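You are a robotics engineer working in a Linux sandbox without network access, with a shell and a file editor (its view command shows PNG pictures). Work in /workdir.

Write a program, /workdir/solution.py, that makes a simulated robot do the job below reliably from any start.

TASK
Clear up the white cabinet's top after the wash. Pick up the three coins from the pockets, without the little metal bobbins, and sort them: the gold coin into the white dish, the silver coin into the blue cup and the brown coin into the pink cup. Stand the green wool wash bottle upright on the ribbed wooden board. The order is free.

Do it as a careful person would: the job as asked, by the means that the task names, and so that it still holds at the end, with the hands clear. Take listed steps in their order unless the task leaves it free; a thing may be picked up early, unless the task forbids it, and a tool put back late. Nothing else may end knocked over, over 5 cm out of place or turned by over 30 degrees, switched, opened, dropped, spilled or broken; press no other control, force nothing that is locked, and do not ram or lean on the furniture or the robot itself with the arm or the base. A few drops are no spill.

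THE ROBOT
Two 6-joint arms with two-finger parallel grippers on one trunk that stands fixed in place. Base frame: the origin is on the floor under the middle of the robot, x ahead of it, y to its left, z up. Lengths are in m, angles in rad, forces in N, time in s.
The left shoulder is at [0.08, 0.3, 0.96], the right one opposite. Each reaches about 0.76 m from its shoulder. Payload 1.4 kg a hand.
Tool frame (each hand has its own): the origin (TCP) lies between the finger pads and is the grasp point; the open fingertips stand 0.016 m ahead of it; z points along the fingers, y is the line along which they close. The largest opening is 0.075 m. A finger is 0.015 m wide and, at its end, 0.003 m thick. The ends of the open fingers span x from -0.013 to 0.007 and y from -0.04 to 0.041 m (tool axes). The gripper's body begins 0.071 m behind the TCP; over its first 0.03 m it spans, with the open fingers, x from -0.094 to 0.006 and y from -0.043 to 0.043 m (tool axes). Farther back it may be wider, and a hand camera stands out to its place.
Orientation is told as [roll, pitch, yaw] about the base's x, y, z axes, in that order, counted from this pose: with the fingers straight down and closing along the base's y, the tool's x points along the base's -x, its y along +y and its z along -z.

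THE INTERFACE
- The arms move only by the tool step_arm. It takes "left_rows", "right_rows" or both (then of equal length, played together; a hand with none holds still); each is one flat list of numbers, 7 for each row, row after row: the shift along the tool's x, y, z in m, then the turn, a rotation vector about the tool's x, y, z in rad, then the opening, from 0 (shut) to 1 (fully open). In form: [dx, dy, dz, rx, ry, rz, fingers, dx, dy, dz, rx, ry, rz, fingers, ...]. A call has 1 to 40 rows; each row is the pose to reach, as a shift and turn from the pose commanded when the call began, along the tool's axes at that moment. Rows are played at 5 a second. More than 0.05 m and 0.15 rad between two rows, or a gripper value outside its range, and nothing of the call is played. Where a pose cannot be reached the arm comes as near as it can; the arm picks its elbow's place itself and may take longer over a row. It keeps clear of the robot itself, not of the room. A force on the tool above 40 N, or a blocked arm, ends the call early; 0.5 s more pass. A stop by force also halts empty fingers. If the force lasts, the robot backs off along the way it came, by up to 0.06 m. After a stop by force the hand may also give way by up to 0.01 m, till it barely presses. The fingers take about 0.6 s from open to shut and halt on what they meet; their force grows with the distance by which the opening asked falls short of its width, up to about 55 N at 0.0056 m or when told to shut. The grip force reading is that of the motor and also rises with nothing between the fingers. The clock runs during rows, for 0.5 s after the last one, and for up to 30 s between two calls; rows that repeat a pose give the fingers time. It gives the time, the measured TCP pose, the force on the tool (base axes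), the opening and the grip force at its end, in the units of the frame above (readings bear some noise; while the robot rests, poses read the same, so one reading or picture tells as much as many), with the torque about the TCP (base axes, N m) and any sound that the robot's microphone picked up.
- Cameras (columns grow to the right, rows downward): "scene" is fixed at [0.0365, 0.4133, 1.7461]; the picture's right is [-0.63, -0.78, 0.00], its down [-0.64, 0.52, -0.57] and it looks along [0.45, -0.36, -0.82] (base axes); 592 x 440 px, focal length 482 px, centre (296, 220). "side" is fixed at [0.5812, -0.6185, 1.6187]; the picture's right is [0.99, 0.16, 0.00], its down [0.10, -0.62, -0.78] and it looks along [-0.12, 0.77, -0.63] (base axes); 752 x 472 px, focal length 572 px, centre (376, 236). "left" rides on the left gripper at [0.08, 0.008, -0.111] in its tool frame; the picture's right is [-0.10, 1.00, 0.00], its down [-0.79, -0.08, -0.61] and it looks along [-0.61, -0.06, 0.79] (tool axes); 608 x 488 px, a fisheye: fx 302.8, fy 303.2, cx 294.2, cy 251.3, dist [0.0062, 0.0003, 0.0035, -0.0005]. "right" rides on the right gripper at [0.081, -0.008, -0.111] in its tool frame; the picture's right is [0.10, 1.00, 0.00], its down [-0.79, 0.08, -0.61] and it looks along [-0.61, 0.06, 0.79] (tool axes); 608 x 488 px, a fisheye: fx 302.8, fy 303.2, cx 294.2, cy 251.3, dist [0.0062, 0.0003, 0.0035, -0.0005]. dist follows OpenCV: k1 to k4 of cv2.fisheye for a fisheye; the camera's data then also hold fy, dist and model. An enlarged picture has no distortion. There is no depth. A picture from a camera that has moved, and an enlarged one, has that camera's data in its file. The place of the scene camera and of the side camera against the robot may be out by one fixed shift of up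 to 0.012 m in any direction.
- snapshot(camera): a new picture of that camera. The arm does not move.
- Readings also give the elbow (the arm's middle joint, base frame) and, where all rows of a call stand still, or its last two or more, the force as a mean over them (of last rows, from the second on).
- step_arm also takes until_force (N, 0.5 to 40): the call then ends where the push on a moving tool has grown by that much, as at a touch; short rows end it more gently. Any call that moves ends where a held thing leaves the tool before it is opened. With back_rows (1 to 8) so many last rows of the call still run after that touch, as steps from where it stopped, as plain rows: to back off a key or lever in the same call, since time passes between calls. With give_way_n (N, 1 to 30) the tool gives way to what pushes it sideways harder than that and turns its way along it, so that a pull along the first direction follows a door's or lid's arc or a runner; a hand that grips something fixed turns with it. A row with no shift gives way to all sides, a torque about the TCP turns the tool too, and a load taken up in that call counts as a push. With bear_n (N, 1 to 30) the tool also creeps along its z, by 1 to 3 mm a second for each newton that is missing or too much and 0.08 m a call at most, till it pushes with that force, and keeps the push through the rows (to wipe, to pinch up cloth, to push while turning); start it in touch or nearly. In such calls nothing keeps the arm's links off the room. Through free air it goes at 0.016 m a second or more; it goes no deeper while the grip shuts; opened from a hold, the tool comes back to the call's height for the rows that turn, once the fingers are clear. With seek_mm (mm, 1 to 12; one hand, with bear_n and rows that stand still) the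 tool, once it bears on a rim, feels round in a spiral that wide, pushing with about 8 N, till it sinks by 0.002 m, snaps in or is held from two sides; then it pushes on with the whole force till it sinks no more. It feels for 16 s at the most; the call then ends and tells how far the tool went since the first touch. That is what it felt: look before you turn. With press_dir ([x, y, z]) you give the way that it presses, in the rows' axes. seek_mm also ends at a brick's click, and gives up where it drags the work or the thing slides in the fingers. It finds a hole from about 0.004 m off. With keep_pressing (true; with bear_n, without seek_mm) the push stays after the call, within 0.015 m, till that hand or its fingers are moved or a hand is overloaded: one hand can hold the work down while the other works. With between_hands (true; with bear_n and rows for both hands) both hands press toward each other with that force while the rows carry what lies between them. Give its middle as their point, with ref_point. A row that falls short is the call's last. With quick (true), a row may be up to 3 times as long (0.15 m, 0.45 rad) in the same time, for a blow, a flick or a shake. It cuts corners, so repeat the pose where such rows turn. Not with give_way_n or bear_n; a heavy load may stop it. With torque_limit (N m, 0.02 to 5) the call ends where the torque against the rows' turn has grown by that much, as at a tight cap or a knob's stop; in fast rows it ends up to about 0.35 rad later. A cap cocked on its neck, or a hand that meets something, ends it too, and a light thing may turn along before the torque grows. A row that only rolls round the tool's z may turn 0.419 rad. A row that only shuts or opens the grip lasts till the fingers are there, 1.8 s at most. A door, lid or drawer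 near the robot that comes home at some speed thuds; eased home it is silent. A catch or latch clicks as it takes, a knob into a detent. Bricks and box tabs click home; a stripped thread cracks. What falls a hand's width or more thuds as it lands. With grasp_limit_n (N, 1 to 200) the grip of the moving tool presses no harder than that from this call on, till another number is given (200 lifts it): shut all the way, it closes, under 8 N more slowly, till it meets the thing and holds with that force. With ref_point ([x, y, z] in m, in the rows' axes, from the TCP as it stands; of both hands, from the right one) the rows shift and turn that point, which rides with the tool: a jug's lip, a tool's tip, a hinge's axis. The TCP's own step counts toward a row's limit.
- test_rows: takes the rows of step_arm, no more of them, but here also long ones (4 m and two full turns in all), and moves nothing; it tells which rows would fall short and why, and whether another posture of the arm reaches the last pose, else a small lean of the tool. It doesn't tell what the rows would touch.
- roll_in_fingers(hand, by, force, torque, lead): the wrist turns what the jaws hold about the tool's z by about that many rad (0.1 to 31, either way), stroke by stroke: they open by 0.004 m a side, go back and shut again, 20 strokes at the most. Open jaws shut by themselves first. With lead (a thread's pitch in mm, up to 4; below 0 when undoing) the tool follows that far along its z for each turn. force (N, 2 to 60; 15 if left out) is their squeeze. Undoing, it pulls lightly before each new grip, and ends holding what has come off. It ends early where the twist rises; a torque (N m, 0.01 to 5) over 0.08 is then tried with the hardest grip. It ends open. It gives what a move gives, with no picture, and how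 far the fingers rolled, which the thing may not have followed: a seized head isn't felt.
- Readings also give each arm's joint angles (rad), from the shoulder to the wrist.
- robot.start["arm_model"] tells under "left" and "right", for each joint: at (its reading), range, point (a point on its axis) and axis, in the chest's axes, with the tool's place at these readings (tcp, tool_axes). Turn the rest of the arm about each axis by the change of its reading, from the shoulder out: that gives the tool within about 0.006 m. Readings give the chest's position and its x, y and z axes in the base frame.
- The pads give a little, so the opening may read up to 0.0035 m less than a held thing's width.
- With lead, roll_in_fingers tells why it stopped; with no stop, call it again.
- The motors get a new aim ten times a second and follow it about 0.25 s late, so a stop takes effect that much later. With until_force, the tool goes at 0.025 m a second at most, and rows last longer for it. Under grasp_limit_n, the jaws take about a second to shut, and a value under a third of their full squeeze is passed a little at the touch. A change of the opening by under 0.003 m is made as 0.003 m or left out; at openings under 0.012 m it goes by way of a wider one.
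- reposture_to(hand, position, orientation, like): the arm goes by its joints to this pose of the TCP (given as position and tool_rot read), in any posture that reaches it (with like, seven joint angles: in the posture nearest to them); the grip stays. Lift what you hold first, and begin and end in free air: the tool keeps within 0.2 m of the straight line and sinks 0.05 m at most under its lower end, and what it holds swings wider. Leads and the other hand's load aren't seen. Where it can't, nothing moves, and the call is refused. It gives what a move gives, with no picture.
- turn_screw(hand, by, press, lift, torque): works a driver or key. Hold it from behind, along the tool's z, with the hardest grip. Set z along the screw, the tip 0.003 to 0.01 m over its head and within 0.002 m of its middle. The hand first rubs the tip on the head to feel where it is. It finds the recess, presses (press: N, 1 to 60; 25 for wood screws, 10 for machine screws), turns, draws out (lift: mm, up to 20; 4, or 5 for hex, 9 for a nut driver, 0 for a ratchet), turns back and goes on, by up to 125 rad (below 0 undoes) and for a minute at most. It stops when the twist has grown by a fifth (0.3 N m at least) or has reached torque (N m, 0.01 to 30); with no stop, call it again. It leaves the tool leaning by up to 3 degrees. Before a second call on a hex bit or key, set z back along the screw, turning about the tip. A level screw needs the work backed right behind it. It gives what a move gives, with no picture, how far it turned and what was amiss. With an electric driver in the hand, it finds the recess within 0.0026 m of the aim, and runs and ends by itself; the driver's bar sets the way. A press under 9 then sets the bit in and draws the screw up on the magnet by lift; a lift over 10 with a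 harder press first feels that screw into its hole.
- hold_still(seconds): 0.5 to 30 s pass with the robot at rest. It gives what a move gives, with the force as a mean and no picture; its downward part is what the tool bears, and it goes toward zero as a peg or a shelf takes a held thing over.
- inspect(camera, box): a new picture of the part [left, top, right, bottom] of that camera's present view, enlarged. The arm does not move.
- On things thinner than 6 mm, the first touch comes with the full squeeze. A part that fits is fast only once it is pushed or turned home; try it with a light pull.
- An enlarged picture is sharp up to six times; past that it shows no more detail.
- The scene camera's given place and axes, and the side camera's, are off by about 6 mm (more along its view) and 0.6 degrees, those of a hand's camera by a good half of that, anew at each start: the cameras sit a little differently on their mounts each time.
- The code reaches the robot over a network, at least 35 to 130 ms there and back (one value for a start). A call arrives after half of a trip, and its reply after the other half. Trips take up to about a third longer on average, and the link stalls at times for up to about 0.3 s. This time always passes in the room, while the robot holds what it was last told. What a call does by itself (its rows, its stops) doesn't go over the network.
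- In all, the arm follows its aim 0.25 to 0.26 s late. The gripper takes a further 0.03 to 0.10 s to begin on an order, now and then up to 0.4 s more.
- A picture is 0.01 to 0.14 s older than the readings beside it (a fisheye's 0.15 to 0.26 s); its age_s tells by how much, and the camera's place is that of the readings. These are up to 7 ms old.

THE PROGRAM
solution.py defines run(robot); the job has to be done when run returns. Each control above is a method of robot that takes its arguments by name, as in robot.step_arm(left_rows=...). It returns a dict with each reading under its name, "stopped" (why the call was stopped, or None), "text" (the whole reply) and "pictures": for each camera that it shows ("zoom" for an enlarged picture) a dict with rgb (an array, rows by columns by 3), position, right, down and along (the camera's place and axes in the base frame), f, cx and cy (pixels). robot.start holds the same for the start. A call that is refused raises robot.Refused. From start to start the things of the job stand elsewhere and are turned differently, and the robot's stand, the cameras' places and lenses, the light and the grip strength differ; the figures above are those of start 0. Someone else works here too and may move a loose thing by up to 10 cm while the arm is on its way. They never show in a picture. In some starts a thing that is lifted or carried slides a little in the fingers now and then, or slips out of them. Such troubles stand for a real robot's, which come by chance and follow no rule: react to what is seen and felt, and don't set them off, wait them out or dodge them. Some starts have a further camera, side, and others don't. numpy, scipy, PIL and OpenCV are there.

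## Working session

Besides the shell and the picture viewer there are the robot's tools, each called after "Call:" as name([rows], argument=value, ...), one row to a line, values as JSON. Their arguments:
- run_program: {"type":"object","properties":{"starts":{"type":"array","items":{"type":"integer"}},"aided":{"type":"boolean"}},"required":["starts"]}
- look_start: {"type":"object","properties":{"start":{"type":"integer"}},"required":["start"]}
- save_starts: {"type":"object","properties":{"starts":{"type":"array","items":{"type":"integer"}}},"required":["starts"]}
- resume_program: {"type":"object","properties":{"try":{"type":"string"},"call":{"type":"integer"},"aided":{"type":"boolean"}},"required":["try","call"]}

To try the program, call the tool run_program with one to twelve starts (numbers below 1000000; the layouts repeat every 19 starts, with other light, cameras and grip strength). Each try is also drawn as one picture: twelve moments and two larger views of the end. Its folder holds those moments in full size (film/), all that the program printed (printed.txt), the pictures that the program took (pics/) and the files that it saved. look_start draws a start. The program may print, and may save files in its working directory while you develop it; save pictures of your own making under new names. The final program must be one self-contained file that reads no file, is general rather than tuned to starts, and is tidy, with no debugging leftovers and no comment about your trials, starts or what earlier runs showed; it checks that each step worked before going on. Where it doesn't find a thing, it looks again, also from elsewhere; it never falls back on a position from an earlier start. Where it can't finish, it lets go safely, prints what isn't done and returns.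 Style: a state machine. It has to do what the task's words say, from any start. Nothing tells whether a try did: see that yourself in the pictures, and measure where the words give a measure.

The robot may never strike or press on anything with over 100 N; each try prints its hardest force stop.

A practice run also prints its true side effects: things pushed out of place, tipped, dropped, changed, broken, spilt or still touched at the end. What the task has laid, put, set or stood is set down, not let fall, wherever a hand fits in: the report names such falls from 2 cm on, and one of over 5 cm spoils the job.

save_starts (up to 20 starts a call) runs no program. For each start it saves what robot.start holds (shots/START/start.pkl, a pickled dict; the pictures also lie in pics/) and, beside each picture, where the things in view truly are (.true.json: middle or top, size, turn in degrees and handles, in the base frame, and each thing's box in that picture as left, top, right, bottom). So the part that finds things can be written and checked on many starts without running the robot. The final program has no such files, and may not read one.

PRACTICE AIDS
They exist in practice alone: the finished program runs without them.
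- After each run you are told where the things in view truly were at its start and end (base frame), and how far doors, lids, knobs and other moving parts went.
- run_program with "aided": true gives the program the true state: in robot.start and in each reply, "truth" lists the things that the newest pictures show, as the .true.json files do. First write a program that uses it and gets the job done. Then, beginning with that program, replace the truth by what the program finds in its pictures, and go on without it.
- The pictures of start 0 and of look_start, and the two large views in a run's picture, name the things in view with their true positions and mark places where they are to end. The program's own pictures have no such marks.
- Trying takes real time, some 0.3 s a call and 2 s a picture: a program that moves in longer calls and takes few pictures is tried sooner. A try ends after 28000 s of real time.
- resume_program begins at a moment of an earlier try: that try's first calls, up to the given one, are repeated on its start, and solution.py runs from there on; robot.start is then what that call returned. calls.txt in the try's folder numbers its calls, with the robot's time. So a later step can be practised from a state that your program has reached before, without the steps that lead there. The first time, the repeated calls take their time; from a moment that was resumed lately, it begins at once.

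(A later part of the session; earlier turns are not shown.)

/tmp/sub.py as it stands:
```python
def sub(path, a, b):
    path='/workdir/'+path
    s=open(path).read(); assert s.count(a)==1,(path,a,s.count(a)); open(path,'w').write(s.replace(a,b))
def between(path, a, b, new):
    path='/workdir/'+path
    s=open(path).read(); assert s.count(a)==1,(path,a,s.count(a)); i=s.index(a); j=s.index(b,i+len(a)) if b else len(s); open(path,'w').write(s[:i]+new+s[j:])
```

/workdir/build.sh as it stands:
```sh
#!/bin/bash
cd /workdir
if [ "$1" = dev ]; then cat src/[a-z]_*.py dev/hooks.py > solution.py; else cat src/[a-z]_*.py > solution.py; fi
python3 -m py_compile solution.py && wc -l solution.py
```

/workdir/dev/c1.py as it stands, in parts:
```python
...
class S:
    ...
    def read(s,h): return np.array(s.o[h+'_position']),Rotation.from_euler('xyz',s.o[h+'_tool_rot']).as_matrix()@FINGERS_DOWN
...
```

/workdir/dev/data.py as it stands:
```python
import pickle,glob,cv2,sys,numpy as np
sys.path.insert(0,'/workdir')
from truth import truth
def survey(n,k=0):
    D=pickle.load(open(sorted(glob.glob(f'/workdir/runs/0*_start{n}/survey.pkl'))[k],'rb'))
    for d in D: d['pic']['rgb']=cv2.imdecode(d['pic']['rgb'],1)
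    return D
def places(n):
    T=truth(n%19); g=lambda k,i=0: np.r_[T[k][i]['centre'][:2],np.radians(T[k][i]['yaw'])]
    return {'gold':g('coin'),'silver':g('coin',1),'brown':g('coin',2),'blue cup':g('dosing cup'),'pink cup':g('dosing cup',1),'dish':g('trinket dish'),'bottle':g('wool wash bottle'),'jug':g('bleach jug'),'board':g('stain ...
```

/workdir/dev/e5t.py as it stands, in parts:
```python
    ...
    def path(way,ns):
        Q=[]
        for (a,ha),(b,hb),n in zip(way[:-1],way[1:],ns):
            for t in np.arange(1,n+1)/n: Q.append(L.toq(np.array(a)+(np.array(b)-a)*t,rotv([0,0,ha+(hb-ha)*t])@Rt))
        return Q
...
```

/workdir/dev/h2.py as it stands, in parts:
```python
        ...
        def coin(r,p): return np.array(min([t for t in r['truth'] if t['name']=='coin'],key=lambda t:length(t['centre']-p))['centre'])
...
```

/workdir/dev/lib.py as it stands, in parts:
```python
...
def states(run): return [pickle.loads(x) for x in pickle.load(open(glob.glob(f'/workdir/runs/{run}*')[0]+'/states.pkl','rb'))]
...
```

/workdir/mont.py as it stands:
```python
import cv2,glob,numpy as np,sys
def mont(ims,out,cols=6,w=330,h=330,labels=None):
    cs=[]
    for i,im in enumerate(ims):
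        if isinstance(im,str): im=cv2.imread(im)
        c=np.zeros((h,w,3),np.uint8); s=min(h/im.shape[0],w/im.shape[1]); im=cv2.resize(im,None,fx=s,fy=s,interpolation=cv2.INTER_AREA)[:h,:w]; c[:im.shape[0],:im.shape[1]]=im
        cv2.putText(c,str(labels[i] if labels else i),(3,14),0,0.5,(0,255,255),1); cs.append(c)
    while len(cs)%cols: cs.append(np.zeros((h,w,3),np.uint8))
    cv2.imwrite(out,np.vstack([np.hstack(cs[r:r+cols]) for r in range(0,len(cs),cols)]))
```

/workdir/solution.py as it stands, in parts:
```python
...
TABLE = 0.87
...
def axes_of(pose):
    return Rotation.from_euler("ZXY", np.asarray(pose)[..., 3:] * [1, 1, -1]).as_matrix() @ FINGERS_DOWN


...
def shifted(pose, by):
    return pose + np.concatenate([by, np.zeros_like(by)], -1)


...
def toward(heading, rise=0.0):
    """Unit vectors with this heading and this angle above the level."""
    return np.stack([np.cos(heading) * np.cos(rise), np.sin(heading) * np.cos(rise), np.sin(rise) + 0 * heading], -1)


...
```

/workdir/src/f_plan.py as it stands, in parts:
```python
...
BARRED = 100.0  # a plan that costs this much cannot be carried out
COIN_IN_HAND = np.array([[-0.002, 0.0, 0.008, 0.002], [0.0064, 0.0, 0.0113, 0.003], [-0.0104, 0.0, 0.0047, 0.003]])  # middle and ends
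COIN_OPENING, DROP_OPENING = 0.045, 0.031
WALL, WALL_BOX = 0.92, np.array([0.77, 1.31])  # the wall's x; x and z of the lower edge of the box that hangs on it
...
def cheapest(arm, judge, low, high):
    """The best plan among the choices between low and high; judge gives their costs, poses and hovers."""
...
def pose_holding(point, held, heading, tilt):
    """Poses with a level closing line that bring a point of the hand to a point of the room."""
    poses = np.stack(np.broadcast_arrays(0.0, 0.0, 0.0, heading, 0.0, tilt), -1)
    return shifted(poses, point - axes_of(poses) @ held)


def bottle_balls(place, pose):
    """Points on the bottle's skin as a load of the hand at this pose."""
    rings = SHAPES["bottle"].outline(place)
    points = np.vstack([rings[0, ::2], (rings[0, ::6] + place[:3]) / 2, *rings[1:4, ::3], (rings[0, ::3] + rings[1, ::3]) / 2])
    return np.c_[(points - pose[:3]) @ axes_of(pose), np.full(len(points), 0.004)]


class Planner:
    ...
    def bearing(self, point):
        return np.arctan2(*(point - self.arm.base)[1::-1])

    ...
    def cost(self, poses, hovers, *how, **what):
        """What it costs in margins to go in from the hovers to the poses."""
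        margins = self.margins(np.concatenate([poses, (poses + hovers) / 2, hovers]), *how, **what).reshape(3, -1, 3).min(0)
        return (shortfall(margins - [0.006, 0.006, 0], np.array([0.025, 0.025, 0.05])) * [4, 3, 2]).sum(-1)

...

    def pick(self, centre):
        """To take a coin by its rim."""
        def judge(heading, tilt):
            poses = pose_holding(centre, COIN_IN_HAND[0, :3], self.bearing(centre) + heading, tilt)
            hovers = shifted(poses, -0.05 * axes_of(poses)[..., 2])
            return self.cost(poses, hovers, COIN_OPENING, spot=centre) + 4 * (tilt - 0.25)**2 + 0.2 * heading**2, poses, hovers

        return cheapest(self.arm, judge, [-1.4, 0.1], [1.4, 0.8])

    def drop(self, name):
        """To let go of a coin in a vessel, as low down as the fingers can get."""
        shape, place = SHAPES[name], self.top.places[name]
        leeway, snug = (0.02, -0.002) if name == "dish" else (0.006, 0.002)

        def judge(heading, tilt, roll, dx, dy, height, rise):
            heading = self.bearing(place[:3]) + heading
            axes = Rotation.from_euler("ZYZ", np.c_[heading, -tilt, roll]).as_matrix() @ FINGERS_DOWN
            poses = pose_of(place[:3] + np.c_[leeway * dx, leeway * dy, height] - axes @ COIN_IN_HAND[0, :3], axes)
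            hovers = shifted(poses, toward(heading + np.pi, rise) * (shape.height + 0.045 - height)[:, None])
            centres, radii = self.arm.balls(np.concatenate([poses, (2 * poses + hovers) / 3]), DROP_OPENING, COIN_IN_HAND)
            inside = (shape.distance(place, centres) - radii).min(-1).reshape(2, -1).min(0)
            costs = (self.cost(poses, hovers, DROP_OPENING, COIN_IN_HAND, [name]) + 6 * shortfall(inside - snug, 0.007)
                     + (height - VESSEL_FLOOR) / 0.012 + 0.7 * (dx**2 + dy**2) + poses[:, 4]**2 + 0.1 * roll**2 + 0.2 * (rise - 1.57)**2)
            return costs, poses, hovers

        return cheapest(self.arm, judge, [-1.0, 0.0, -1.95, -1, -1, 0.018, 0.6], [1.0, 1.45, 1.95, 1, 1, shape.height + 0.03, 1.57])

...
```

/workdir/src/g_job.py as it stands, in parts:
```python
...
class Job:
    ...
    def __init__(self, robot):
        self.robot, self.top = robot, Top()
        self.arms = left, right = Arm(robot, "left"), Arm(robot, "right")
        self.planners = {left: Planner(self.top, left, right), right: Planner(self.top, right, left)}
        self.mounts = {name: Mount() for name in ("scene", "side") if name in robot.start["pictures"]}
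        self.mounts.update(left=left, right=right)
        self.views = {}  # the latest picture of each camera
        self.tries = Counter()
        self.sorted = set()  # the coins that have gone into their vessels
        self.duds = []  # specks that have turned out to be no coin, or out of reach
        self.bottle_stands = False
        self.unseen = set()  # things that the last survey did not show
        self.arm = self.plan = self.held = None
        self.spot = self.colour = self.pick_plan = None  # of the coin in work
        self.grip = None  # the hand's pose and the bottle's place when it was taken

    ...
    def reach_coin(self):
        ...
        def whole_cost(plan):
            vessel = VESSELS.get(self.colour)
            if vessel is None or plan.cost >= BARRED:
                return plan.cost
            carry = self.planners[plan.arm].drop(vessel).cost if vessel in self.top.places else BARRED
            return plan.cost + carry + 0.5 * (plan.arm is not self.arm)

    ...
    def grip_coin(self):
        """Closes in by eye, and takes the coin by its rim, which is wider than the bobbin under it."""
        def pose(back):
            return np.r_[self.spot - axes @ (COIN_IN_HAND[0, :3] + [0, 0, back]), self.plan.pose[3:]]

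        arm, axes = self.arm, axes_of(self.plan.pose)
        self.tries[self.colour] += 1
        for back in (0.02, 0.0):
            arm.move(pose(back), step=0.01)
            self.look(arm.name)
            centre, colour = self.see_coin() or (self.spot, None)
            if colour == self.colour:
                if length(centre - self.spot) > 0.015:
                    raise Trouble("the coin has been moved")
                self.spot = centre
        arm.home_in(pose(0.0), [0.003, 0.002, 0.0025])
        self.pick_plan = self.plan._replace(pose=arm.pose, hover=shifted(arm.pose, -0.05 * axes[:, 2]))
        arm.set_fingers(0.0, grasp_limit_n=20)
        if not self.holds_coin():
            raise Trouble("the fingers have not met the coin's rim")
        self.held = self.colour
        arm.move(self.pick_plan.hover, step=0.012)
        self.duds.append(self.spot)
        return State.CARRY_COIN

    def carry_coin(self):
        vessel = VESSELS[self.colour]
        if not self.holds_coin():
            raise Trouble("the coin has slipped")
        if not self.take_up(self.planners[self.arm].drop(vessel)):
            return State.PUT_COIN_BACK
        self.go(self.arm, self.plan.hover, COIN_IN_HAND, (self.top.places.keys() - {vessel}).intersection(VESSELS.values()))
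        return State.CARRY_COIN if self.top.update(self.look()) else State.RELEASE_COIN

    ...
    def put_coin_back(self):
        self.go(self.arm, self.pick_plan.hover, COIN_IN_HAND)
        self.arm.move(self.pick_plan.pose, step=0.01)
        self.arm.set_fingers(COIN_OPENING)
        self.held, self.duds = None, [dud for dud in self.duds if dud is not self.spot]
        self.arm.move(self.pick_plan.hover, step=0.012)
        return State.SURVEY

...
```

```bash
cd /workdir && cat /tmp/sub.py; cat > /tmp/e1.py <<'EOF'
exec(open('/tmp/sub.py').read())
f='/workdir/src/f_plan.py'
sub(f,'''COIN_IN_HAND = np.array([[-0.002, 0.0, 0.008, 0.002], [0.0064, 0.0, 0.0113, 0.003], [-0.0104, 0.0, 0.0047, 0.003]])  # middle and ends
''','')
sub(f,'''def bottle_balls(place, pose):''','''def lies_flat(coin):
    return coin[2] < TABLE + 0.009


def coin_balls(centre, pose):
    """The middle and the ends of a level coin as a load of the hand at this pose."""
    points = centre + np.outer([0, 0.009, -0.009], toward(pose[3]))
    return np.c_[(points - pose[:3]) @ axes_of(pose) * [1, 0, 1], [0.002, 0.003, 0.003]]


def bottle_balls(place, pose):''')
between(f,'    def pick(self, centre):','    def drop(','''    def pick(self, centre):
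        """To take a coin by its rim; one that lies flat, with the ends of upright fingers resting on the top."""
        held, best_tilt, weight = ([0.004, 0, 0.011], 0.0, 20) if lies_flat(centre) else ([-0.002, 0, 0.008], 0.25, 4)

        def judge(heading, tilt):
            poses = pose_holding(centre, held, self.bearing(centre) + heading, tilt)
            hovers = shifted(poses, -0.05 * axes_of(poses)[..., 2])
            costs = self.cost(poses, hovers, COIN_OPENING, spot=centre) + weight * (tilt - best_tilt)**2 + 0.2 * heading**2
            return costs, poses, hovers

        return cheapest(self.arm, judge, [-1.4, best_tilt - 0.15], [1.4, 0.8])

''')
sub(f,'def drop(self, name):','def drop(self, name, load):')
sub(f,'axes @ COIN_IN_HAND[0, :3], axes)','axes @ load[0, :3], axes)')
sub(f,'DROP_OPENING, COIN_IN_HAND)','DROP_OPENING, load)')
sub(f,'DROP_OPENING, COIN_IN_HAND, [name])','DROP_OPENING, load, [name])')
g='/workdir/src/g_job.py'
sub(g,'self.spot = self.colour = self.pick_plan = None  # of the coin in work','self.spot = self.colour = self.pick_plan = self.load = None  # of the coin in work')
sub(g,'''            carry = self.planners[plan.arm].drop(vessel).cost if vessel in self.top.places else BARRED
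''','''            load = coin_balls(self.spot, plan.pose)
            carry = self.planners[plan.arm].drop(vessel, load).cost if vessel in self.top.places else BARRED
''')
sub(g,'''            return np.r_[self.spot - axes @ (COIN_IN_HAND[0, :3] + [0, 0, back]), self.plan.pose[3:]]

        arm, axes = self.arm, axes_of(self.plan.pose)
''','''            return shifted(self.plan.pose, self.spot - planned - back * axes[:, 2])

        arm, axes, planned = self.arm, axes_of(self.plan.pose), self.spot
''')
sub(g,'''[0.003, 0.002, 0.0025])
''','''[0.003, 0.002, 0.008 if lies_flat(planned) else 0.0025])
''')
sub(g,'''        self.held = self.colour
        arm.move''','''        self.held, self.load = self.colour, coin_balls(self.spot, arm.pose)
        arm.move''')
sub(g,'.drop(vessel)):','.drop(vessel, self.load)):')
sub(g,'self.plan.hover, COIN_IN_HAND, (','self.plan.hover, self.load, (')
sub(g,'self.pick_plan.hover, COIN_IN_HAND)','self.pick_plan.hover, self.load)')
EOF
python3 /tmp/e1.py; grep -n COIN_IN_HAND src/* dev/hooks.py; ./build.sh dev; echo "FORCE={'silver':(-0.04,0.0,0),'gold':(-0.03,-0.03,0),'brown':(-0.035,0.0,0)}" >> solution.py
```

```text
def sub(path, a, b):
    path='/workdir/'+path
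    s=open(path).read(); assert s.count(a)==1,(path,a,s.count(a)); open(path,'w').write(s.replace(a,b))
def between(path, a, b, new):
    path='/workdir/'+path
    s=open(path).read(); assert s.count(a)==1,(path,a,s.count(a)); i=s.index(a); j=s.index(b,i+len(a)) if b else len(s); open(path,'w').write(s[:i]+new+s[j:])
src/f_plan.py:7:COIN_IN_HAND = np.array([[-0.002, 0.0, 0.008, 0.002], [0.0064, 0.0, 0.0113, 0.003], [-0.0104, 0.0, 0.0047, 0.003]])  # middle and ends
src/f_plan.py:124:            poses = pose_holding(centre, COIN_IN_HAND[0, :3], self.bearing(centre) + heading, tilt)
src/f_plan.py:138:            poses = pose_of(place[:3] + np.c_[leeway * dx, leeway * dy, height] - axes @ COIN_IN_HAND[0, :3], axes)
src/f_plan.py:140:            centres, radii = self.arm.balls(np.concatenate([poses, (2 * poses + hovers) / 3]), DROP_OPENING, COIN_IN_HAND)
src/f_plan.py:142:            costs = (self.cost(poses, hovers, DROP_OPENING, COIN_IN_HAND, [name]) + 6 * shortfall(inside - snug, 0.007)
src/g_job.py:210:            return np.r_[self.spot - axes @ (COIN_IN_HAND[0, :3] + [0, 0, back]), self.plan.pose[3:]]
src/g_job.py:238:        self.go(self.arm, self.plan.hover, COIN_IN_HAND, (self.top.places.keys() - {vessel}).intersection(VESSELS.values()))
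src/g_job.py:264:        self.go(self.arm, self.pick_plan.hover, COIN_IN_HAND)
1466 solution.pyTraceback (most recent call last):
  File "/tmp/e1.py", line 3, in <module>
    sub(f,'''COIN_IN_HAND = np.array([[-0.002, 0.0, 0.008, 0.002], [0.0064, 0.0, 0.0113, 0.003], [-0.0104, 0.0, 0.0047, 0.003]])  # middle and ends
    ~~~^^^^^^^^^^^^^^^^^^^^^^^^^^^^^^^^^^^^^^^^^^^^^^^^^^^^^^^^^^^^^^^^^^^^^^^^^^^^^^^^^^^^^^^^^^^^^^^^^^^^^^^^^^^^^^^^^^^^^^^^^^^^^^^^^^^^^^^^^^^^
    ''','')
    ^^^^^^^
  File "<string>", line 3, in sub
FileNotFoundError: [Errno 2] No such file or directory: '/workdir//workdir/src/f_plan.py'
```

```bash
cd /workdir && sed -i "s#/workdir/src#src#" /tmp/e1.py && python3 /tmp/e1.py; grep -n COIN_IN_HAND src/* dev/hooks.py; ./build.sh dev; echo "FORCE={'silver':(-0.04,0.0,0),'gold':(-0.03,-0.03,0),'brown':(-0.035,0.0,0)}" >> solution.py
```

```text
1479 solution.py
```

Call:
run_program(starts=[65,69,60], aided=true)

```text
start 65: the program ran to its end; ended at 426 s after 283 calls; force stops 0; side effects: none; picture: runs/030_start65/film.png
truly, at the start (base frame, m): coin middle [0.46, -0.079, 0.883], turned -90.0 degrees; trinket dish middle [0.65, -0.216, 0.882], turned -21.0 degrees; coin middle [0.44, 0.001, 0.883], turned -90.0 degrees; dosing cup middle [0.604, -0.045, 0.901], turned -56.0 degrees; coin middle [0.44, 0.081, 0.883], turned -90.0 degrees; dosing cup middle [0.602, 0.207, 0.901], turned 129.0 degrees; wool wash bottle middle [0.716, 0.106, 0.993], turned -115.0 degrees; stain board middle [0.437, 0.289, 0.879], turned -5.0 degrees; bobbin middle [0.44, 0.081, 0.876], turned -90.0 degrees; steel bobbin middle [0.46, -0.079, 0.876], turned -90.0 degrees; steel bobbin middle [0.44, 0.001, 0.876], turned -90.0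 degrees; washer cancel button middle [0.33, 0.614, 0.75], slid to -0.0 (shut 0.0, open 0.004); bleach jug middle [0.62, 0.369, 1.053], turned -90.0 degrees; washer start button middle [0.33, 0.662, 0.75], slid to -0.0 (shut 0.0, open 0.004); butane regulator middle [0.587, 0.295, 0.609], turned to 0.0 degrees (shut 90.0, open 0.0); limescale remover bottle middle [0.533, -0.147, 0.555], turned -91.0 degrees
truly, at the end (base frame, m): coin middle [0.643, -0.22, 0.879], turned -120.0 degrees; trinket dish middle [0.65, -0.216, 0.882], turned -21.0 degrees; coin middle [0.611, -0.05, 0.875], turned -57.0 degrees; dosing cup middle [0.604, -0.045, 0.901], turned -56.0 degrees; dosing cup middle [0.602, 0.207, 0.901], turned 129.0 degrees; wool wash bottle middle [0.453, 0.366, 1.011], turned -136.0 degrees; stain board middle [0.446, 0.362, 0.879], turned -5.0 degrees; wool wash bottle cap middle [0.45, 0.363, 1.146], turned -136.0 degrees; bobbin middle [0.44, 0.081, 0.876], turned -90.0 degrees; steel bobbin middle [0.46, -0.079, 0.876], turned -90.0 degrees; bleach jug cap middle [0.62, 0.37, 1.227], turned -90.0 degrees; bleach jug middle [0.62, 0.369, 1.053], turned -90.0 degrees; steel bobbin middle [0.439, 0.002, 0.876], turned -90.0 degrees
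truly, parts that move: washer cancel button slides from 0 (shut) to 4 (open) mm: -0 at the start, -0 to -0 on the way, -0 at the end; washer start button slides from 0 (shut) to 4 (open) mm: -0 at the start, -0 to -0 on the way, -0 at the end; butane regulator turns from 90 (shut) to 0 (open) degrees: 0 at the start, 0 to 0 on the way, 0 at the end; hot tap turns from 0 (shut) to 120 (open) degrees: 0 at the start, 0 to 0 on the way, 0 at the end; washer wall switch turns from -7 (shut) to 7 (open) degrees: 7 at the start, 7 to 7 on the way, 7 at the end
CARRY_COIN: the coin has slipped
CARRY_COIN: the coin has slipped
CARRY_COIN: the left arm stopped: stopped in row 11 (left hand): the held thing left the tool; the commanded pose is now the measured one
CARRY_COIN: the coin has slipped
CARRY_COIN: the right arm stopped: stopped in row 7 (right hand): the held thing left the tool; the commanded pose is now the measured one

start 69: the program ran to its end; ended at 372 s after 257 calls; force stops 0; side effects: none; picture: runs/030_start69/film.png
truly, at the start (base frame, m): coin middle [0.532, -0.15, 0.883], turned -90.0 degrees; trinket dish middle [0.761, -0.171, 0.882], turned -135.0 degrees; coin middle [0.512, -0.07, 0.883], turned -90.0 degrees; dosing cup middle [0.592, -0.142, 0.901], turned -85.0 degrees; coin middle [0.512, 0.01, 0.883], turned -90.0 degrees; dosing cup middle [0.576, 0.048, 0.901], turned 81.0 degrees; wool wash bottle middle [0.718, 0.151, 0.993], turned -19.0 degrees; stain board middle [0.476, 0.204, 0.879], turned -93.0 degrees; steel bobbin middle [0.532, -0.15, 0.876], turned -90.0 degrees; steel bobbin middle [0.512, -0.07, 0.876], turned -90.0 degrees; bobbin middle [0.512, 0.01, 0.876], turned -90.0 degrees; bleach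 jug middle [0.62, 0.419, 1.053], turned -90.0 degrees; washer cancel button middle [0.33, 0.664, 0.75], slid to -0.0 (shut 0.0, open 0.004); butane regulator middle [0.587, 0.345, 0.609], turned to 0.0 degrees (shut 90.0, open 0.0); washer start button middle [0.33, 0.712, 0.75], slid to -0.0 (shut 0.0, open 0.004)
truly, at the end (base frame, m): coin middle [0.744, -0.17, 0.879], turned -20.0 degrees; trinket dish middle [0.761, -0.172, 0.882], turned -137.0 degrees; coin middle [0.585, -0.143, 0.875], turned -95.0 degrees; dosing cup middle [0.592, -0.142, 0.901], turned -85.0 degrees; dosing cup middle [0.575, 0.049, 0.901], turned 81.0 degrees; wool wash bottle middle [0.476, 0.208, 1.011], turned -10.0 degrees; stain board middle [0.476, 0.204, 0.879], turned -93.0 degrees; wool wash bottle cap middle [0.48, 0.207, 1.146], turned -10.0 degrees; steel bobbin middle [0.532, -0.15, 0.876], turned -90.0 degrees; steel bobbin middle [0.512, -0.07, 0.876], turned -90.0 degrees; bleach jug cap middle [0.62, 0.42, 1.227], turned -90.0 degrees; bleach jug middle [0.62, 0.419, 1.053], turned -90.0 degrees; bobbin middle [0.512, 0.01, 0.876], turned -90.0 degrees
truly, parts that move: washer cancel button slides from 0 (shut) to 4 (open) mm: -0 at the start, -0 to -0 on the way, -0 at the end; butane regulator turns from 90 (shut) to 0 (open) degrees: 0 at the start, 0 to 0 on the way, 0 at the end; washer start button slides from 0 (shut) to 4 (open) mm: -0 at the start, -0 to -0 on the way, -0 at the end; hot tap turns from 0 (shut) to 120 (open) degrees: 0 at the start, 0 to 0 on the way, 0 at the end; washer wall switch turns from -7 (shut) to 7 (open) degrees: 7 at the start, 7 to 7 on the way, 7 at the end
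CARRY_COIN: the coin has slipped
CARRY_COIN: the coin has slipped
GRIP_COIN: the fingers have not met the coin's rim
CARRY_COIN: the coin has slipped

start 60: the program ran to its end; ended at 568 s after 407 calls; force stops 0; side effects: wool wash tipped; wool wash was dropped, not set down; picture: runs/030_start60/film.png
truly, at the start (base frame, m): coin middle [0.46, 0.019, 0.883], turned -90.0 degrees; trinket dish middle [0.574, -0.118, 0.882], turned 112.0 degrees; coin middle [0.44, 0.099, 0.883], turned -90.0 degrees; dosing cup middle [0.544, 0.154, 0.901], turned -114.0 degrees; coin middle [0.44, 0.179, 0.883], turned -90.0 degrees; dosing cup middle [0.587, 0.273, 0.901], turned -57.0 degrees; wool wash bottle middle [0.771, 0.161, 0.993], turned -111.0 degrees; stain board middle [0.436, 0.467, 0.879], turned -35.0 degrees; bobbin middle [0.44, 0.179, 0.876], turned -90.0 degrees; steel bobbin middle [0.44, 0.099, 0.876], turned -90.0 degrees; steel bobbin middle [0.46, 0.019, 0.876], turned -90.0 degrees; bleach jug middle [0.62, 0.469, 1.053], turned -90.0 degrees; butane regulator middle [0.587, 0.395, 0.609], turned to 0.0 degrees (shut 90.0, open 0.0); vinegar bottle middle [0.541, 0.149, 0.575], turned -88.0 degrees; washer cancel button middle [0.33, 0.714, 0.75], slid to -0.0 (shut 0.0, open 0.004)
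truly, at the end (base frame, m): coin middle [0.589, -0.114, 0.879], turned -78.0 degrees; trinket dish middle [0.575, -0.114, 0.882], turned 103.0 degrees; dosing cup middle [0.544, 0.154, 0.901], turned -114.0 degrees; dosing cup middle [0.587, 0.273, 0.901], turned -57.0 degrees; wool wash bottle middle [0.737, -0.043, 0.904], turned 170.0 degrees; stain board middle [0.436, 0.467, 0.879], turned -35.0 degrees; bobbin middle [0.44, 0.179, 0.876], turned -90.0 degrees; steel bobbin middle [0.44, 0.099, 0.876], turned -90.0 degrees; steel bobbin middle [0.46, 0.019, 0.876], turned -90.0 degrees; bleach jug cap middle [0.62, 0.47, 1.227], turned -90.0 degrees; bleach jug middle [0.62, 0.469, 1.053], turned -90.0 degrees
truly, parts that move: butane regulator turns from 90 (shut) to 0 (open) degrees: 0 at the start, 0 to 0 on the way, 0 at the end; washer cancel button slides from 0 (shut) to 4 (open) mm: -0 at the start, -0 to -0 on the way, -0 at the end; washer wall switch turns from -7 (shut) to 7 (open) degrees: 7 at the start, 7 to 7 on the way, 7 at the end
CARRY_COIN: the coin has slipped
CARRY_COIN: the coin has slipped
CARRY_COIN: the coin has slipped
CARRY_BOTTLE: the left arm stopped: stopped in row 7 (left hand): the held thing left the tool; the commanded pose is now the measured one
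Not done: the wool wash bottle does not stand on the board.
```

```bash
cd /workdir && python3 dev/sum.py 030; for s in 65 69 60; do echo == $s; grep -nE "^GRIP_COIN|fingers 0.0(00|31)|home|!!" runs/030_start$s/log.txt | cut -c1-200 | grep -v "0.0403\|0.039"; done | head -120
```

```text
030_start60 h[-2 0 -1] -> [-2 0 -1] 0 
   [CARRY_COIN call 31 !! Trouble('the coin has slipped')] h[-3 -1 4] -> [-3 -1 4] 0 r:gold 0.891>0.879 | h[0 1 0] -> [0 1 0] 0 
   [CARRY_COIN call 93 !! Trouble('the coin has slipped')] h[0 0 3] -> [0 0 3] 0 l:brown 0.931>0.875 | h[0 0 1] -> [0 0 1] 0 
   [CARRY_COIN call 155 !! Trouble('the coin has slipped')] h[0 1 3] -> [0 1 3] 0 l:silver 0.928>0.875 | B 0.0  tilt 1.723 h[-2 -2 -1] -> [-2 -2 -1] 0 gap 0.0470 hop 10 lift 106 
   [CARRY_BOTTLE call 211 STOP call 212 stopped in row 7 (left hand): the held thing left the tool; the commanded pose is now the measur] 
   [CARRY_BOTTLE call 211 !! Trouble('the left arm stopped: stopped in row 7 (left hand): the held thing left the tool; the commanded po] LOOK 
   [READ_COIN call 269 moved {'bottle': ([0.7, -0.057], '[-37 -14]')}] LOOK LOOK END 407 567.9
    Not done: the wool wash bottle does not stand on the board.
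030_start65 h[1 -1 1] -> [1 -1 1] 0 
   [CARRY_COIN call 31 !! Trouble('the coin has slipped')] h[0 0 4] -> [0 0 4] 0 r:gold 0.887>0.879 | h[0 1 0] -> [0 1 0] 0 
   [CARRY_COIN call 93 !! Trouble('the coin has slipped')] h[0 1 4] -> [0 1 4] 0 
   [CARRY_COIN call 120 STOP call 121 stopped in row 11 (left hand): the held thing left the tool; the commanded pose is now the measu] 
   [CARRY_COIN call 120 !! Trouble('the left arm stopped: stopped in row 11 (left hand): the held thing left the tool; the commanded p] 
   [READ_COIN call 134 moved {'board': ([0.442, 0.36], '[-4 -2]')}] h[0 1 4] -> [0 1 4] 0 l:brown 0.932>0.875 | h[0 -1 -1] -> [0 -1 -1] 0 
   [CARRY_COIN call 183 !! Trouble('the coin has slipped')] h[0 0 4] -> [0 0 4] 0 
   [CARRY_COIN call 210 STOP call 211 stopped in row 7 (right hand): the held thing left the tool; the commanded pose is now the measu] 
   [CARRY_COIN call 210 !! Trouble('the right arm stopped: stopped in row 7 (right hand): the held thing left the tool; the commanded ] h[0 -2 4] -> [1 -2 3] 4 l:silver 0.932>0.875 | B 0.0  tilt 1.649 h[-2 -1 -2] -> [-2 -1 -2] 0 gap 0.0475 hop 9 lift 53 END 283 425.2
030_start69 h[-2 1 -1] -> [-2 1 -1] 0 
   [CARRY_COIN call 32 !! Trouble('the coin has slipped')] h[0 0 3] -> [0 0 3] 0 r:gold 0.899>0.879 | h[-1 -1 -1] -> [-1 -1 -1] 0 
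   [CARRY_COIN call 95 !! Trouble('the coin has slipped')] h[-2 0 4] -> [-2 0 4] 0 
   [GRIP_COIN call 114 !! Trouble("the fingers have not met the coin's rim")] h[-1 -3 3] -> [-1 -2 3] 4 r:brown 0.925>0.875 | h[-1 -2 1] -> [-1 -2 1] 0 
   [CARRY_COIN call 188 !! Trouble('the coin has slipped')] h[0 -1 4] -> [0 -1 4] 0 r:silver 0.929>0.875 | B 0.0  tilt 1.647 h[-4 1 0] -> [-1 0 0] 1 gap 0.0475 hop 7 lift 54 END 257 371.7
== 65
12:GRIP_COIN call 20 t 28 cpu 10 right gold
15:   home [ 1 -1  1] -> [ 1 -1  1] 0
16:   fingers 0.000: gap 0.0450 -> 0.0234 at [ 0.455 -0.079  0.89   0.508  0.001  0.328] ([0.46, -0.079, 0.883], 0) -> ([0.459, -0.078, 0.883], 0)
20:   !! Trouble('the coin has slipped')
32:GRIP_COIN call 50 t 69 cpu 19 right gold
35:   home [0 0 4] -> [0 0 4] 0
36:   fingers 0.000: gap 0.0450 -> 0.0232 at [ 0.414 -0.113  0.886  0.634  0.002  0.153] ([0.413, -0.116, 0.871], 0) -> ([0.412, -0.114, 0.871], 0)
40:   fingers 0.000: gap 0.0232 -> 0.0232 at [ 0.638 -0.22   0.9    0.117  0.101  0.648] ([0.641, -0.22, 0.887], 29) -> ([0.641, -0.22, 0.887], 29)
41:   fingers 0.031: gap 0.0232 -> 0.0312 at [ 0.638 -0.22   0.898  0.116  0.101  0.646] ([0.641, -0.22, 0.887], 29) -> ([0.643, -0.22, 0.879], 0)
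51:GRIP_COIN call 82 t 106 cpu 29 left brown
54:   home [0 1 0] -> [0 1 0] 0
55:   fingers 0.000: gap 0.0450 -> 0.0234 at [ 0.436  0.085  0.89  -0.51   0.001  0.338] ([0.44, 0.081, 0.883], 0) -> ([0.44, 0.081, 0.883], 0)
59:   !! Trouble('the coin has slipped')
71:GRIP_COIN call 112 t 152 cpu 42 left brown
74:   home [0 1 4] -> [0 1 4] 0
75:   fingers 0.000: gap 0.0450 -> 0.0232 at [ 0.393  0.091  0.887 -0.24  -0.015  0.174] ([0.391, 0.092, 0.871], 0) -> ([0.39, 0.089, 0.871], 0)
79:   !! Trouble('the left arm stopped: stopped in row 11 (left hand): the held thing left the tool; the commanded pose is now the measured one')
92:GRIP_COIN call 140 t 198 cpu 58 left brown
95:   home [0 1 4] -> [0 1 4] 0
96:   fingers 0.000: gap 0.0450 -> 0.0230 at [ 0.519  0.167  0.886  0.359 -0.01   0.325] ([0.516, 0.165, 0.871], 0) -> ([0.519, 0.164, 0.871], 0)
101:   fingers 0.000: gap 0.0230 -> 0.0230 at [0.597 0.21  0.944 0.244 0.001 0.904] ([0.604, 0.208, 0.933], 33) -> ([0.604, 0.208, 0.932], 33)
102:   fingers 0.031: gap 0.0230 -> 0.0310 at [0.597 0.21  0.944 0.245 0.001 0.904] ([0.604, 0.208, 0.932], 33) -> ([0.607, 0.206, 0.875], 0)
112:GRIP_COIN call 172 t 240 cpu 74 right silver
115:   home [ 0 -1 -1] -> [ 0 -1 -1] 0
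116:   fingers 0.000: gap 0.0451 -> 0.0234 at [0.434 0.002 0.889 0.685 0.001 0.359] ([0.44, 0.001, 0.883], 0) -> ([0.438, 0.003, 0.883], 0)
120:   !! Trouble('the coin has slipped')
132:GRIP_COIN call 202 t 289 cpu 88 right silver
135:   home [0 0 4] -> [0 0 4] 0
136:   fingers 0.000: gap 0.0450 -> 0.0232 at [ 0.387 -0.012  0.888  0.212  0.015  0.191] ([0.385, -0.014, 0.871], 0) -> ([0.385, -0.011, 0.871], 0)
140:   !! Trouble('the right arm stopped: stopped in row 7 (right hand): the held thing left the tool; the commanded pose is now the measured one')
152:GRIP_COIN call 230 t 329 cpu 101 left silver
155:   home [ 0 -2  4] -> [ 1 -2  3] 4
156:   fingers 0.000: gap 0.0451 -> 0.0232 at [ 0.465 -0.027  0.888 -0.912 -0.012  0.36 ] ([0.466, -0.026, 0.871], 0) -> ([0.464, -0.029, 0.872], 1)
161:   fingers 0.000: gap 0.0232 -> 0.0232 at [ 0.599 -0.041  0.945 -0.358 -0.044  0.965] ([0.605, -0.049, 0.932], 35) -> ([0.605, -0.048, 0.932], 35)
162:   fingers 0.031: gap 0.0232 -> 0.0312 at [ 0.599 -0.041  0.943 -0.361 -0.042  0.968] ([0.605, -0.048, 0.932], 35) -> ([0.611, -0.05, 0.875], 0)
171:   home [-2 -1 -2] -> [-2 -1 -2] 0
172:   fingers 0.000: gap 0.0750 -> 0.0475 at [ 0.719  0.106  1.112  0.056 -0.003  1.647] ([0.716, 0.106, 0.993], 0) -> ([0.717, 0.105, 0.993], 0)
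== 69
12:GRIP_COIN call 21 t 32 cpu 11 right gold
15:   home [-2  1 -1] -> [-2  1 -1] 0
16:   fingers 0.000: gap 0.0450 -> 0.0232 at [ 0.529 -0.153  0.889  0.107 -0.002  0.682] ([0.532, -0.15, 0.883], 0) -> ([0.532, -0.149, 0.883], 0)
20:   !! Trouble('the coin has slipped')
32:GRIP_COIN call 51 t 70 cpu 19 right gold
35:   home [0 0 3] -> [0 0 3] 0
36:   fingers 0.000: gap 0.0450 -> 0.0232 at [ 0.465 -0.181  0.889  0.279  0.008  0.204] ([0.461, -0.181, 0.871], 0) -> ([0.461, -0.179, 0.871], 1)
40:   fingers 0.000: gap 0.0232 -> 0.0232 at [ 0.733 -0.178  0.911  1.234 -0.78   0.859] ([0.738, -0.173, 0.9], 56) -> ([0.738, -0.173, 0.899], 56)
41:   fingers 0.031: gap 0.0232 -> 0.0312 at [ 0.734 -0.179  0.913  1.229 -0.788  0.867] ([0.738, -0.173, 0.899], 56) -> ([0.745, -0.17, 0.879], 0)
51:GRIP_COIN call 84 t 114 cpu 29 right brown
54:   home [-1 -1 -1] -> [-1 -1 -1] 0
55:   fingers 0.000: gap 0.0452 -> 0.0232 at [0.514 0.007 0.893 0.516 0.002 0.57 ] ([0.512, 0.01, 0.883], 0) -> ([0.513, 0.011, 0.883], 1)
59:   !! Trouble('the coin has slipped')
71:GRIP_COIN call 114 t 157 cpu 41 right brown
74:   home [-2  0  4] -> [-2  0  4] 0
75:   fingers 0.000: gap 0.0450 -> 0.0000 at [ 0.453 -0.009  0.891  0.433  0.013  0.311] ([0.512, -0.07, 0.883], 0) -> ([0.512, -0.07, 0.883], 0)
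76:   !! Trouble("the fingers have not met the coin's rim")
88:GRIP_COIN call 140 t 194 cpu 55 right brown
91:   home [-1 -3  3] -> [-1 -2  3] 4
92:   fingers 0.000: gap 0.0450 -> 0.0232 at [ 0.41  -0.096  0.89   0.495  0.01   0.181] ([0.406, -0.096, 0.871], 0) -> ([0.405, -0.093, 0.871], 0)
97:   fingers 0.000: gap 0.0232 -> 0.0232 at [ 0.57   0.043  0.943  0.601 -0.009  0.888] ([0.573, 0.049, 0.927], 40) -> ([0.572, 0.05, 0.925], 40)
98:   fingers 0.031: gap 0.0232 -> 0.0312 at [ 0.569  0.043  0.943  0.604 -0.01   0.886] ([0.572, 0.05, 0.925], 40) -> ([0.576, 0.052, 0.875], 0)
108:GRIP_COIN call 177 t 245 cpu 69 right silver
111:   home [-1 -2  1] -> [-1 -2  1] 0
112:   fingers 0.000: gap 0.0452 -> 0.0235 at [ 0.513 -0.072  0.892  0.464  0.004  0.446] ([0.512, -0.07, 0.883], 0) -> ([0.512, -0.068, 0.883], 0)
114:   fingers 0.000: gap 0.0405 -> 0.0000 at [ 0.448 -0.085  0.932  0.456  0.003  0.416] ([0.449, -0.082, 0.871], 0) -> ([0.449, -0.082, 0.871], 0)
116:   !! Trouble('the coin has slipped')
128:GRIP_COIN call 207 t 288 cpu 82 right silver
131:   home [ 0 -1  4] -> [ 0 -1  4] 0
132:   fingers 0.000: gap 0.0450 -> 0.0232 at [ 0.453 -0.082  0.89   0.27   0.009  0.245] ([0.449, -0.082, 0.871], 0) -> ([0.449, -0.079, 0.871], 0)
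137:   fingers 0.000: gap 0.0232 -> 0.0232 at [ 0.588 -0.147  0.946  0.119  0.02   0.675] ([0.589, -0.143, 0.929], 25) -> ([0.589, -0.143, 0.929], 25)
138:   fingers 0.031: gap 0.0232 -> 0.0312 at [ 0.589 -0.148  0.946  0.123  0.016  0.678] ([0.589, -0.143, 0.929], 25) -> ([0.585, -0.143, 0.875], 0)
147:   home [-4  1  0] -> [-1  0  0] 1
148:   fingers 0.000: gap 0.0750 -> 0.0475 at [ 0.725  0.149  1.113 -0.016 -0.005  1.639] ([0.718, 0.151, 0.993], 0) -> ([0.719, 0.151, 0.993], 0)
== 60
12:GRIP_COIN call 20 t 27 cpu 9 left gold
15:   home [-2  0 -1] -> [-2  0 -1] 0
16:   fingers 0.000: gap 0.0451 -> 0.0235 at [ 0.455  0.021  0.889 -0.624 -0.     0.363] ([0.46, 0.019, 0.883], 0) -> ([0.46, 0.019, 0.883], 0)
20:   !! Trouble('the coin has slipped')
32:GRIP_COIN call 50 t 71 cpu 19 right gold
35:   home [-3 -1  4] -> [-3 -1  4] 0
36:   fingers 0.000: gap 0.0451 -> 0.0232 at [0.414 0.007 0.884 0.113 0.009 0.242] ([0.411, 0.008, 0.871], 0) -> ([0.411, 0.009, 0.872], 1)
40:   fingers 0.000: gap 0.0232 -> 0.0232 at [ 0.565 -0.124  0.902  0.682 -0.081  0.492] ([0.567, -0.122, 0.891], 15) -> ([0.567, -0.122, 0.891], 14)
41:   fingers 0.031: gap 0.0232 -> 0.0313 at [ 0.565 -0.124  0.899  0.68  -0.081  0.491] ([0.567, -0.122, 0.891], 14) -> ([0.567, -0.122, 0.879], 0)
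51:GRIP_COIN call 82 t 107 cpu 29 left brown
54:   home [0 1 0] -> [0 1 0] 0
55:   fingers 0.000: gap 0.0451 -> 0.0232 at [ 0.435  0.179  0.891 -0.325 -0.005  0.275] ([0.44, 0.179, 0.883], 0) -> ([0.44, 0.178, 0.883], 0)
57:   fingers 0.000: gap 0.0402 -> 0.0000 at [ 0.387  0.185  0.937 -0.323  0.002  0.269] ([0.393, 0.185, 0.871], 0) -> ([0.393, 0.185, 0.871], 0)
59:   !! Trouble('the coin has slipped')
71:GRIP_COIN call 112 t 152 cpu 42 left brown
74:   home [0 0 3] -> [0 0 3] 0
75:   fingers 0.000: gap 0.0451 -> 0.0232 at [ 0.394  0.183  0.886 -0.133 -0.01   0.123] ([0.393, 0.185, 0.871], 0) -> ([0.393, 0.183, 0.871], 0)
80:   fingers 0.000: gap 0.0232 -> 0.0232 at [ 0.581  0.274  0.947 -0.09   0.009  0.532] ([0.585, 0.273, 0.931], 23) -> ([0.585, 0.273, 0.931], 23)
81:   fingers 0.031: gap 0.0232 -> 0.0313 at [ 0.583  0.274  0.948 -0.09   0.009  0.536] ([0.585, 0.273, 0.931], 23) -> ([0.584, 0.274, 0.875], 0)
91:GRIP_COIN call 144 t 192 cpu 59 left silver
94:   home [0 0 1] -> [0 0 1] 0
95:   fingers 0.000: gap 0.0451 -> 0.0235 at [ 0.435  0.1    0.89  -0.516 -0.004  0.3  ] ([0.44, 0.099, 0.883], 0) -> ([0.44, 0.098, 0.883], 0)
99:   !! Trouble('the coin has slipped')
111:GRIP_COIN call 174 t 239 cpu 72 left silver
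114:   home [0 1 3] -> [0 1 3] 0
115:   fingers 0.000: gap 0.0451 -> 0.0232 at [ 0.39   0.105  0.887 -0.235 -0.009  0.129] ([0.388, 0.109, 0.871], 0) -> ([0.387, 0.106, 0.871], 1)
120:   fingers 0.000: gap 0.0232 -> 0.0232 at [ 0.54   0.158  0.944 -1.057 -0.007  0.655] ([0.543, 0.157, 0.928], 29) -> ([0.543, 0.157, 0.928], 29)
121:   fingers 0.031: gap 0.0232 -> 0.0313 at [ 0.541  0.158  0.945 -1.058 -0.005  0.658] ([0.543, 0.157, 0.928], 29) -> ([0.545, 0.153, 0.875], 0)
130:   home [-2 -2 -1] -> [-2 -2 -1] 0
131:   fingers 0.000: gap 0.0748 -> 0.0470 at [ 0.77   0.157  1.116 -0.178  0.     1.718] ([0.771, 0.161, 0.993], 0) -> ([0.771, 0.16, 0.993], 0)
136:   !! Trouble('the left arm stopped: stopped in row 7 (left hand): the held thing left the tool; the commanded pose is now the measured one')
```

View /workdir/runs/030_start60/film.png

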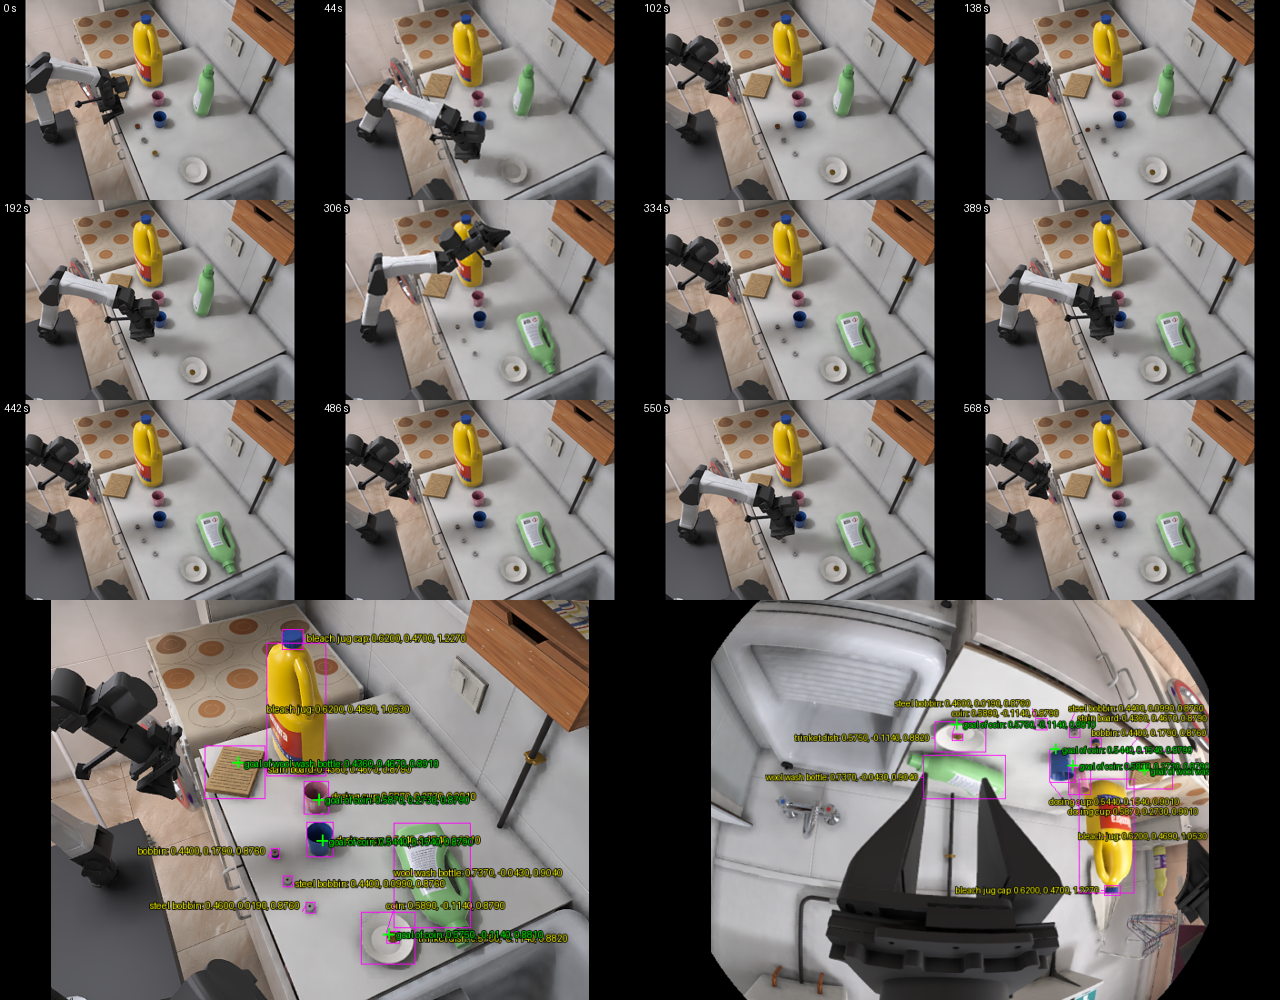

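```bash
cd /workdir; sed -n 126,150p runs/030_start60/log.txt | cut -c1-220; sed -n 208,222p runs/030_start60/calls.txt; python3 - <<'EOF'
import sys; sys.path.insert(0,'dev')
from lib import *
np.set_printoptions(precision=3)
for run,calls in (('030_start60',None),('027_start60',None),('027_start68',None),('028_start68',None)):
    if not glob.glob(f'/workdir/runs/{run}*'): continue
    S=states(run)
    for a,b in zip(S,S[1:]):
        if a['state']=='carry_bottle' and b['state']=='recover':
            for s in (a,b):
                r=s['arms'][0 if s['arm']=='left' else 1]['reply']; n=s['arm']
                print(run,s['state'],s['call'],r['t'],r[n+'_position'],r[n+'_tool_rot'],r[n+'_finger_gap'],r[n+'_force'],r.get('sound'))
            print(r['text'][:400])
EOF
```

```text
   plan 0.0 left [ 0.771  0.154  1.113 -0.204  0.     1.735] q [-0.21  0.86  1.   -0.5   0.02 -0.01]
GRIP_BOTTLE call 205 t 283 cpu 88 left silver
   pin bottle 0.41 [0.769 0.157 1.118] d [-3  2  5] tool [ 3  1 61] err [-2 -4]
   plan 0.0 left [ 0.769  0.157  1.118 -0.178  0.     1.723] q [-0.21  0.85  1.   -0.47  0.05 -0.01]
   home [-2 -2 -1] -> [-2 -2 -1] 0
   fingers 0.000: gap 0.0748 -> 0.0470 at [ 0.77   0.157  1.116 -0.178  0.     1.718] ([0.771, 0.161, 0.993], 0) -> ([0.771, 0.16, 0.993], 0)
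CARRY_BOTTLE call 211 t 292 cpu 89 left silver
   plan 0.1 left [ 0.438  0.468  1.134 -0.028  0.     1.718] q [ 0.72 -0.28  2.38 -0.78 -0.72 -0.15]
   hop 10 lift 106
   STOP call 212 stopped in row 7 (left hand): the held thing left the tool; the commanded pose is now the measured one
   !! Trouble('the left arm stopped: stopped in row 7 (left hand): the held thing left the tool; the commanded pose is now the measured one')
RECOVER call 212 t 305 cpu 91 left silver
   fingers 0.020: gap 0.0000 -> 0.0200 at [ 0.671  0.206  1.309 -0.164  0.002  2.081] ([0.737, -0.043, 0.904], 91) -> ([0.737, -0.043, 0.904], 91)
SURVEY call 219 t 312 cpu 93 left silver
   specks 0.73(0.456,0.012) 0.69(0.438,0.176) 0.67(0.436,0.094) 0.30(0.646,0.254) stands False
CHOOSE call 224 t 316 cpu 96 left silver
LOOK_ROUND call 224 t 316 cpu 96 left silver
   specks 0.66(0.440,0.178) 0.64(0.456,0.016) 0.61(0.438,0.094) 0.29(0.812,0.110) 0.29(0.506,0.588) 0.29(0.536,0.578) stands False
CHOOSE call 234 t 334 cpu 101 left silver
REACH_COIN call 234 t 334 cpu 101 left 
   plan 0.0 left [ 0.436  0.179  0.891 -0.311  0.     0.275] q [-0.32  0.39  1.69  0.74  0.02 -0.02]
READ_COIN call 235 t 342 cpu 102 left 
   coin none [0.44  0.178 0.884]
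   coin none [0.44  0.178 0.884]
   coin none [0.44  0.178 0.884]
208 289.9 s snapshot
209 290.0 s snapshot
210 290.1 s snapshot
211 292.2 s step_arm
212 304.9 s step_arm
213 305.7 s reposture_to
214 305.7 s snapshot
215 305.8 s snapshot
216 305.9 s snapshot
217 306.0 s snapshot
218 309.3 s step_arm
219 311.7 s step_arm
220 316.5 s step_arm
221 316.6 s snapshot
222 316.7 s snapshot
030_start60 carry_bottle 211 292.2 [0.7612, 0.1568, 1.1275] [-3.059, -1.379, 2.894] 0.047 [-3.3, 1.1, 0.8] None
030_start60 recover 212 304.9 [0.6589, 0.2062, 1.3208] [-3.112, -1.016, 2.958] 0.0 [-0.9, 1.0, -0.4] None
t: 304.9
left_position: [0.6589, 0.2062, 1.3208]
left_tool_rot: [-3.112, -1.016, 2.958]
left_force: [-0.9, 1.0, -0.4]
left_moment: [0.01, 0.0, 0.0]
left_finger_gap: 0.0
left_grip_force: 42.4
left_joint angles: [0.157, 0.424, 0.0, 1.265, -0.672, 1.578, 0.014]
left_elbow: [0.1868, 0.2801, 1.2008]
right_position: [0.265, -0.2391, 1.1502]
right_tool_rot: [-0.007, -0.677, 0.314]
right_force: [-0.5, 0.7
027_start60 carry_bottle 121 180.0 [0.7605, 0.1563, 1.1256] [-3.061, -1.377, 2.883] 0.0473 [-4.0, 1.0, 0.8] None
027_start60 recover 122 191.1 [0.6841, 0.1881, 1.3107] [-3.117, -0.997, 2.946] 0.0 [-0.1, 0.3, 0.5] None
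t: 191.1
left_position: [0.6841, 0.1881, 1.3107]
left_tool_rot: [-3.117, -0.997, 2.946]
left_force: [-0.1, 0.3, 0.5]
left_moment: [-0.03, -0.07, 0.01]
left_finger_gap: 0.0
left_grip_force: 42.2
left_joint angles: [0.18, 0.552, 0.0, 1.131, -0.686, 1.581, 0.009]
left_elbow: [0.216, 0.2721, 1.1851]
right_position: [0.2671, -0.2425, 1.1385]
right_tool_rot: [0.0, -0.616, 0.297]
right_force: [0.3, 0.8, 
028_start68 carry_bottle 121 177.3 [0.7155, -0.0386, 1.1158] [-2.903, -1.487, -3.116] 0.0473 [-7.2, -2.7, -0.2] None
028_start68 recover 122 186.5 [0.6857, -0.0421, 1.2698] [3.11, -1.157, -2.812] 0.0 [0.1, -1.3, -0.7] None
t: 186.5
left_position: [0.267, 0.2404, 1.1385]
left_tool_rot: [0.002, -0.615, -0.298]
left_force: [0.1, 0.3, 0.9]
left_moment: [-0.01, 0.0, 0.02]
left_finger_gap: 0.0751
left_grip_force: 0.1
left_joint angles: [0.274, -0.405, 0.0, 1.541, 1.391, 1.559, -0.019]
left_elbow: [-0.0209, 0.3229, 1.203]
right_position: [0.6857, -0.0421, 1.2698]
right_tool_rot: [3.11, -1.157, -2.812]
right_force: [0.1, -1
```

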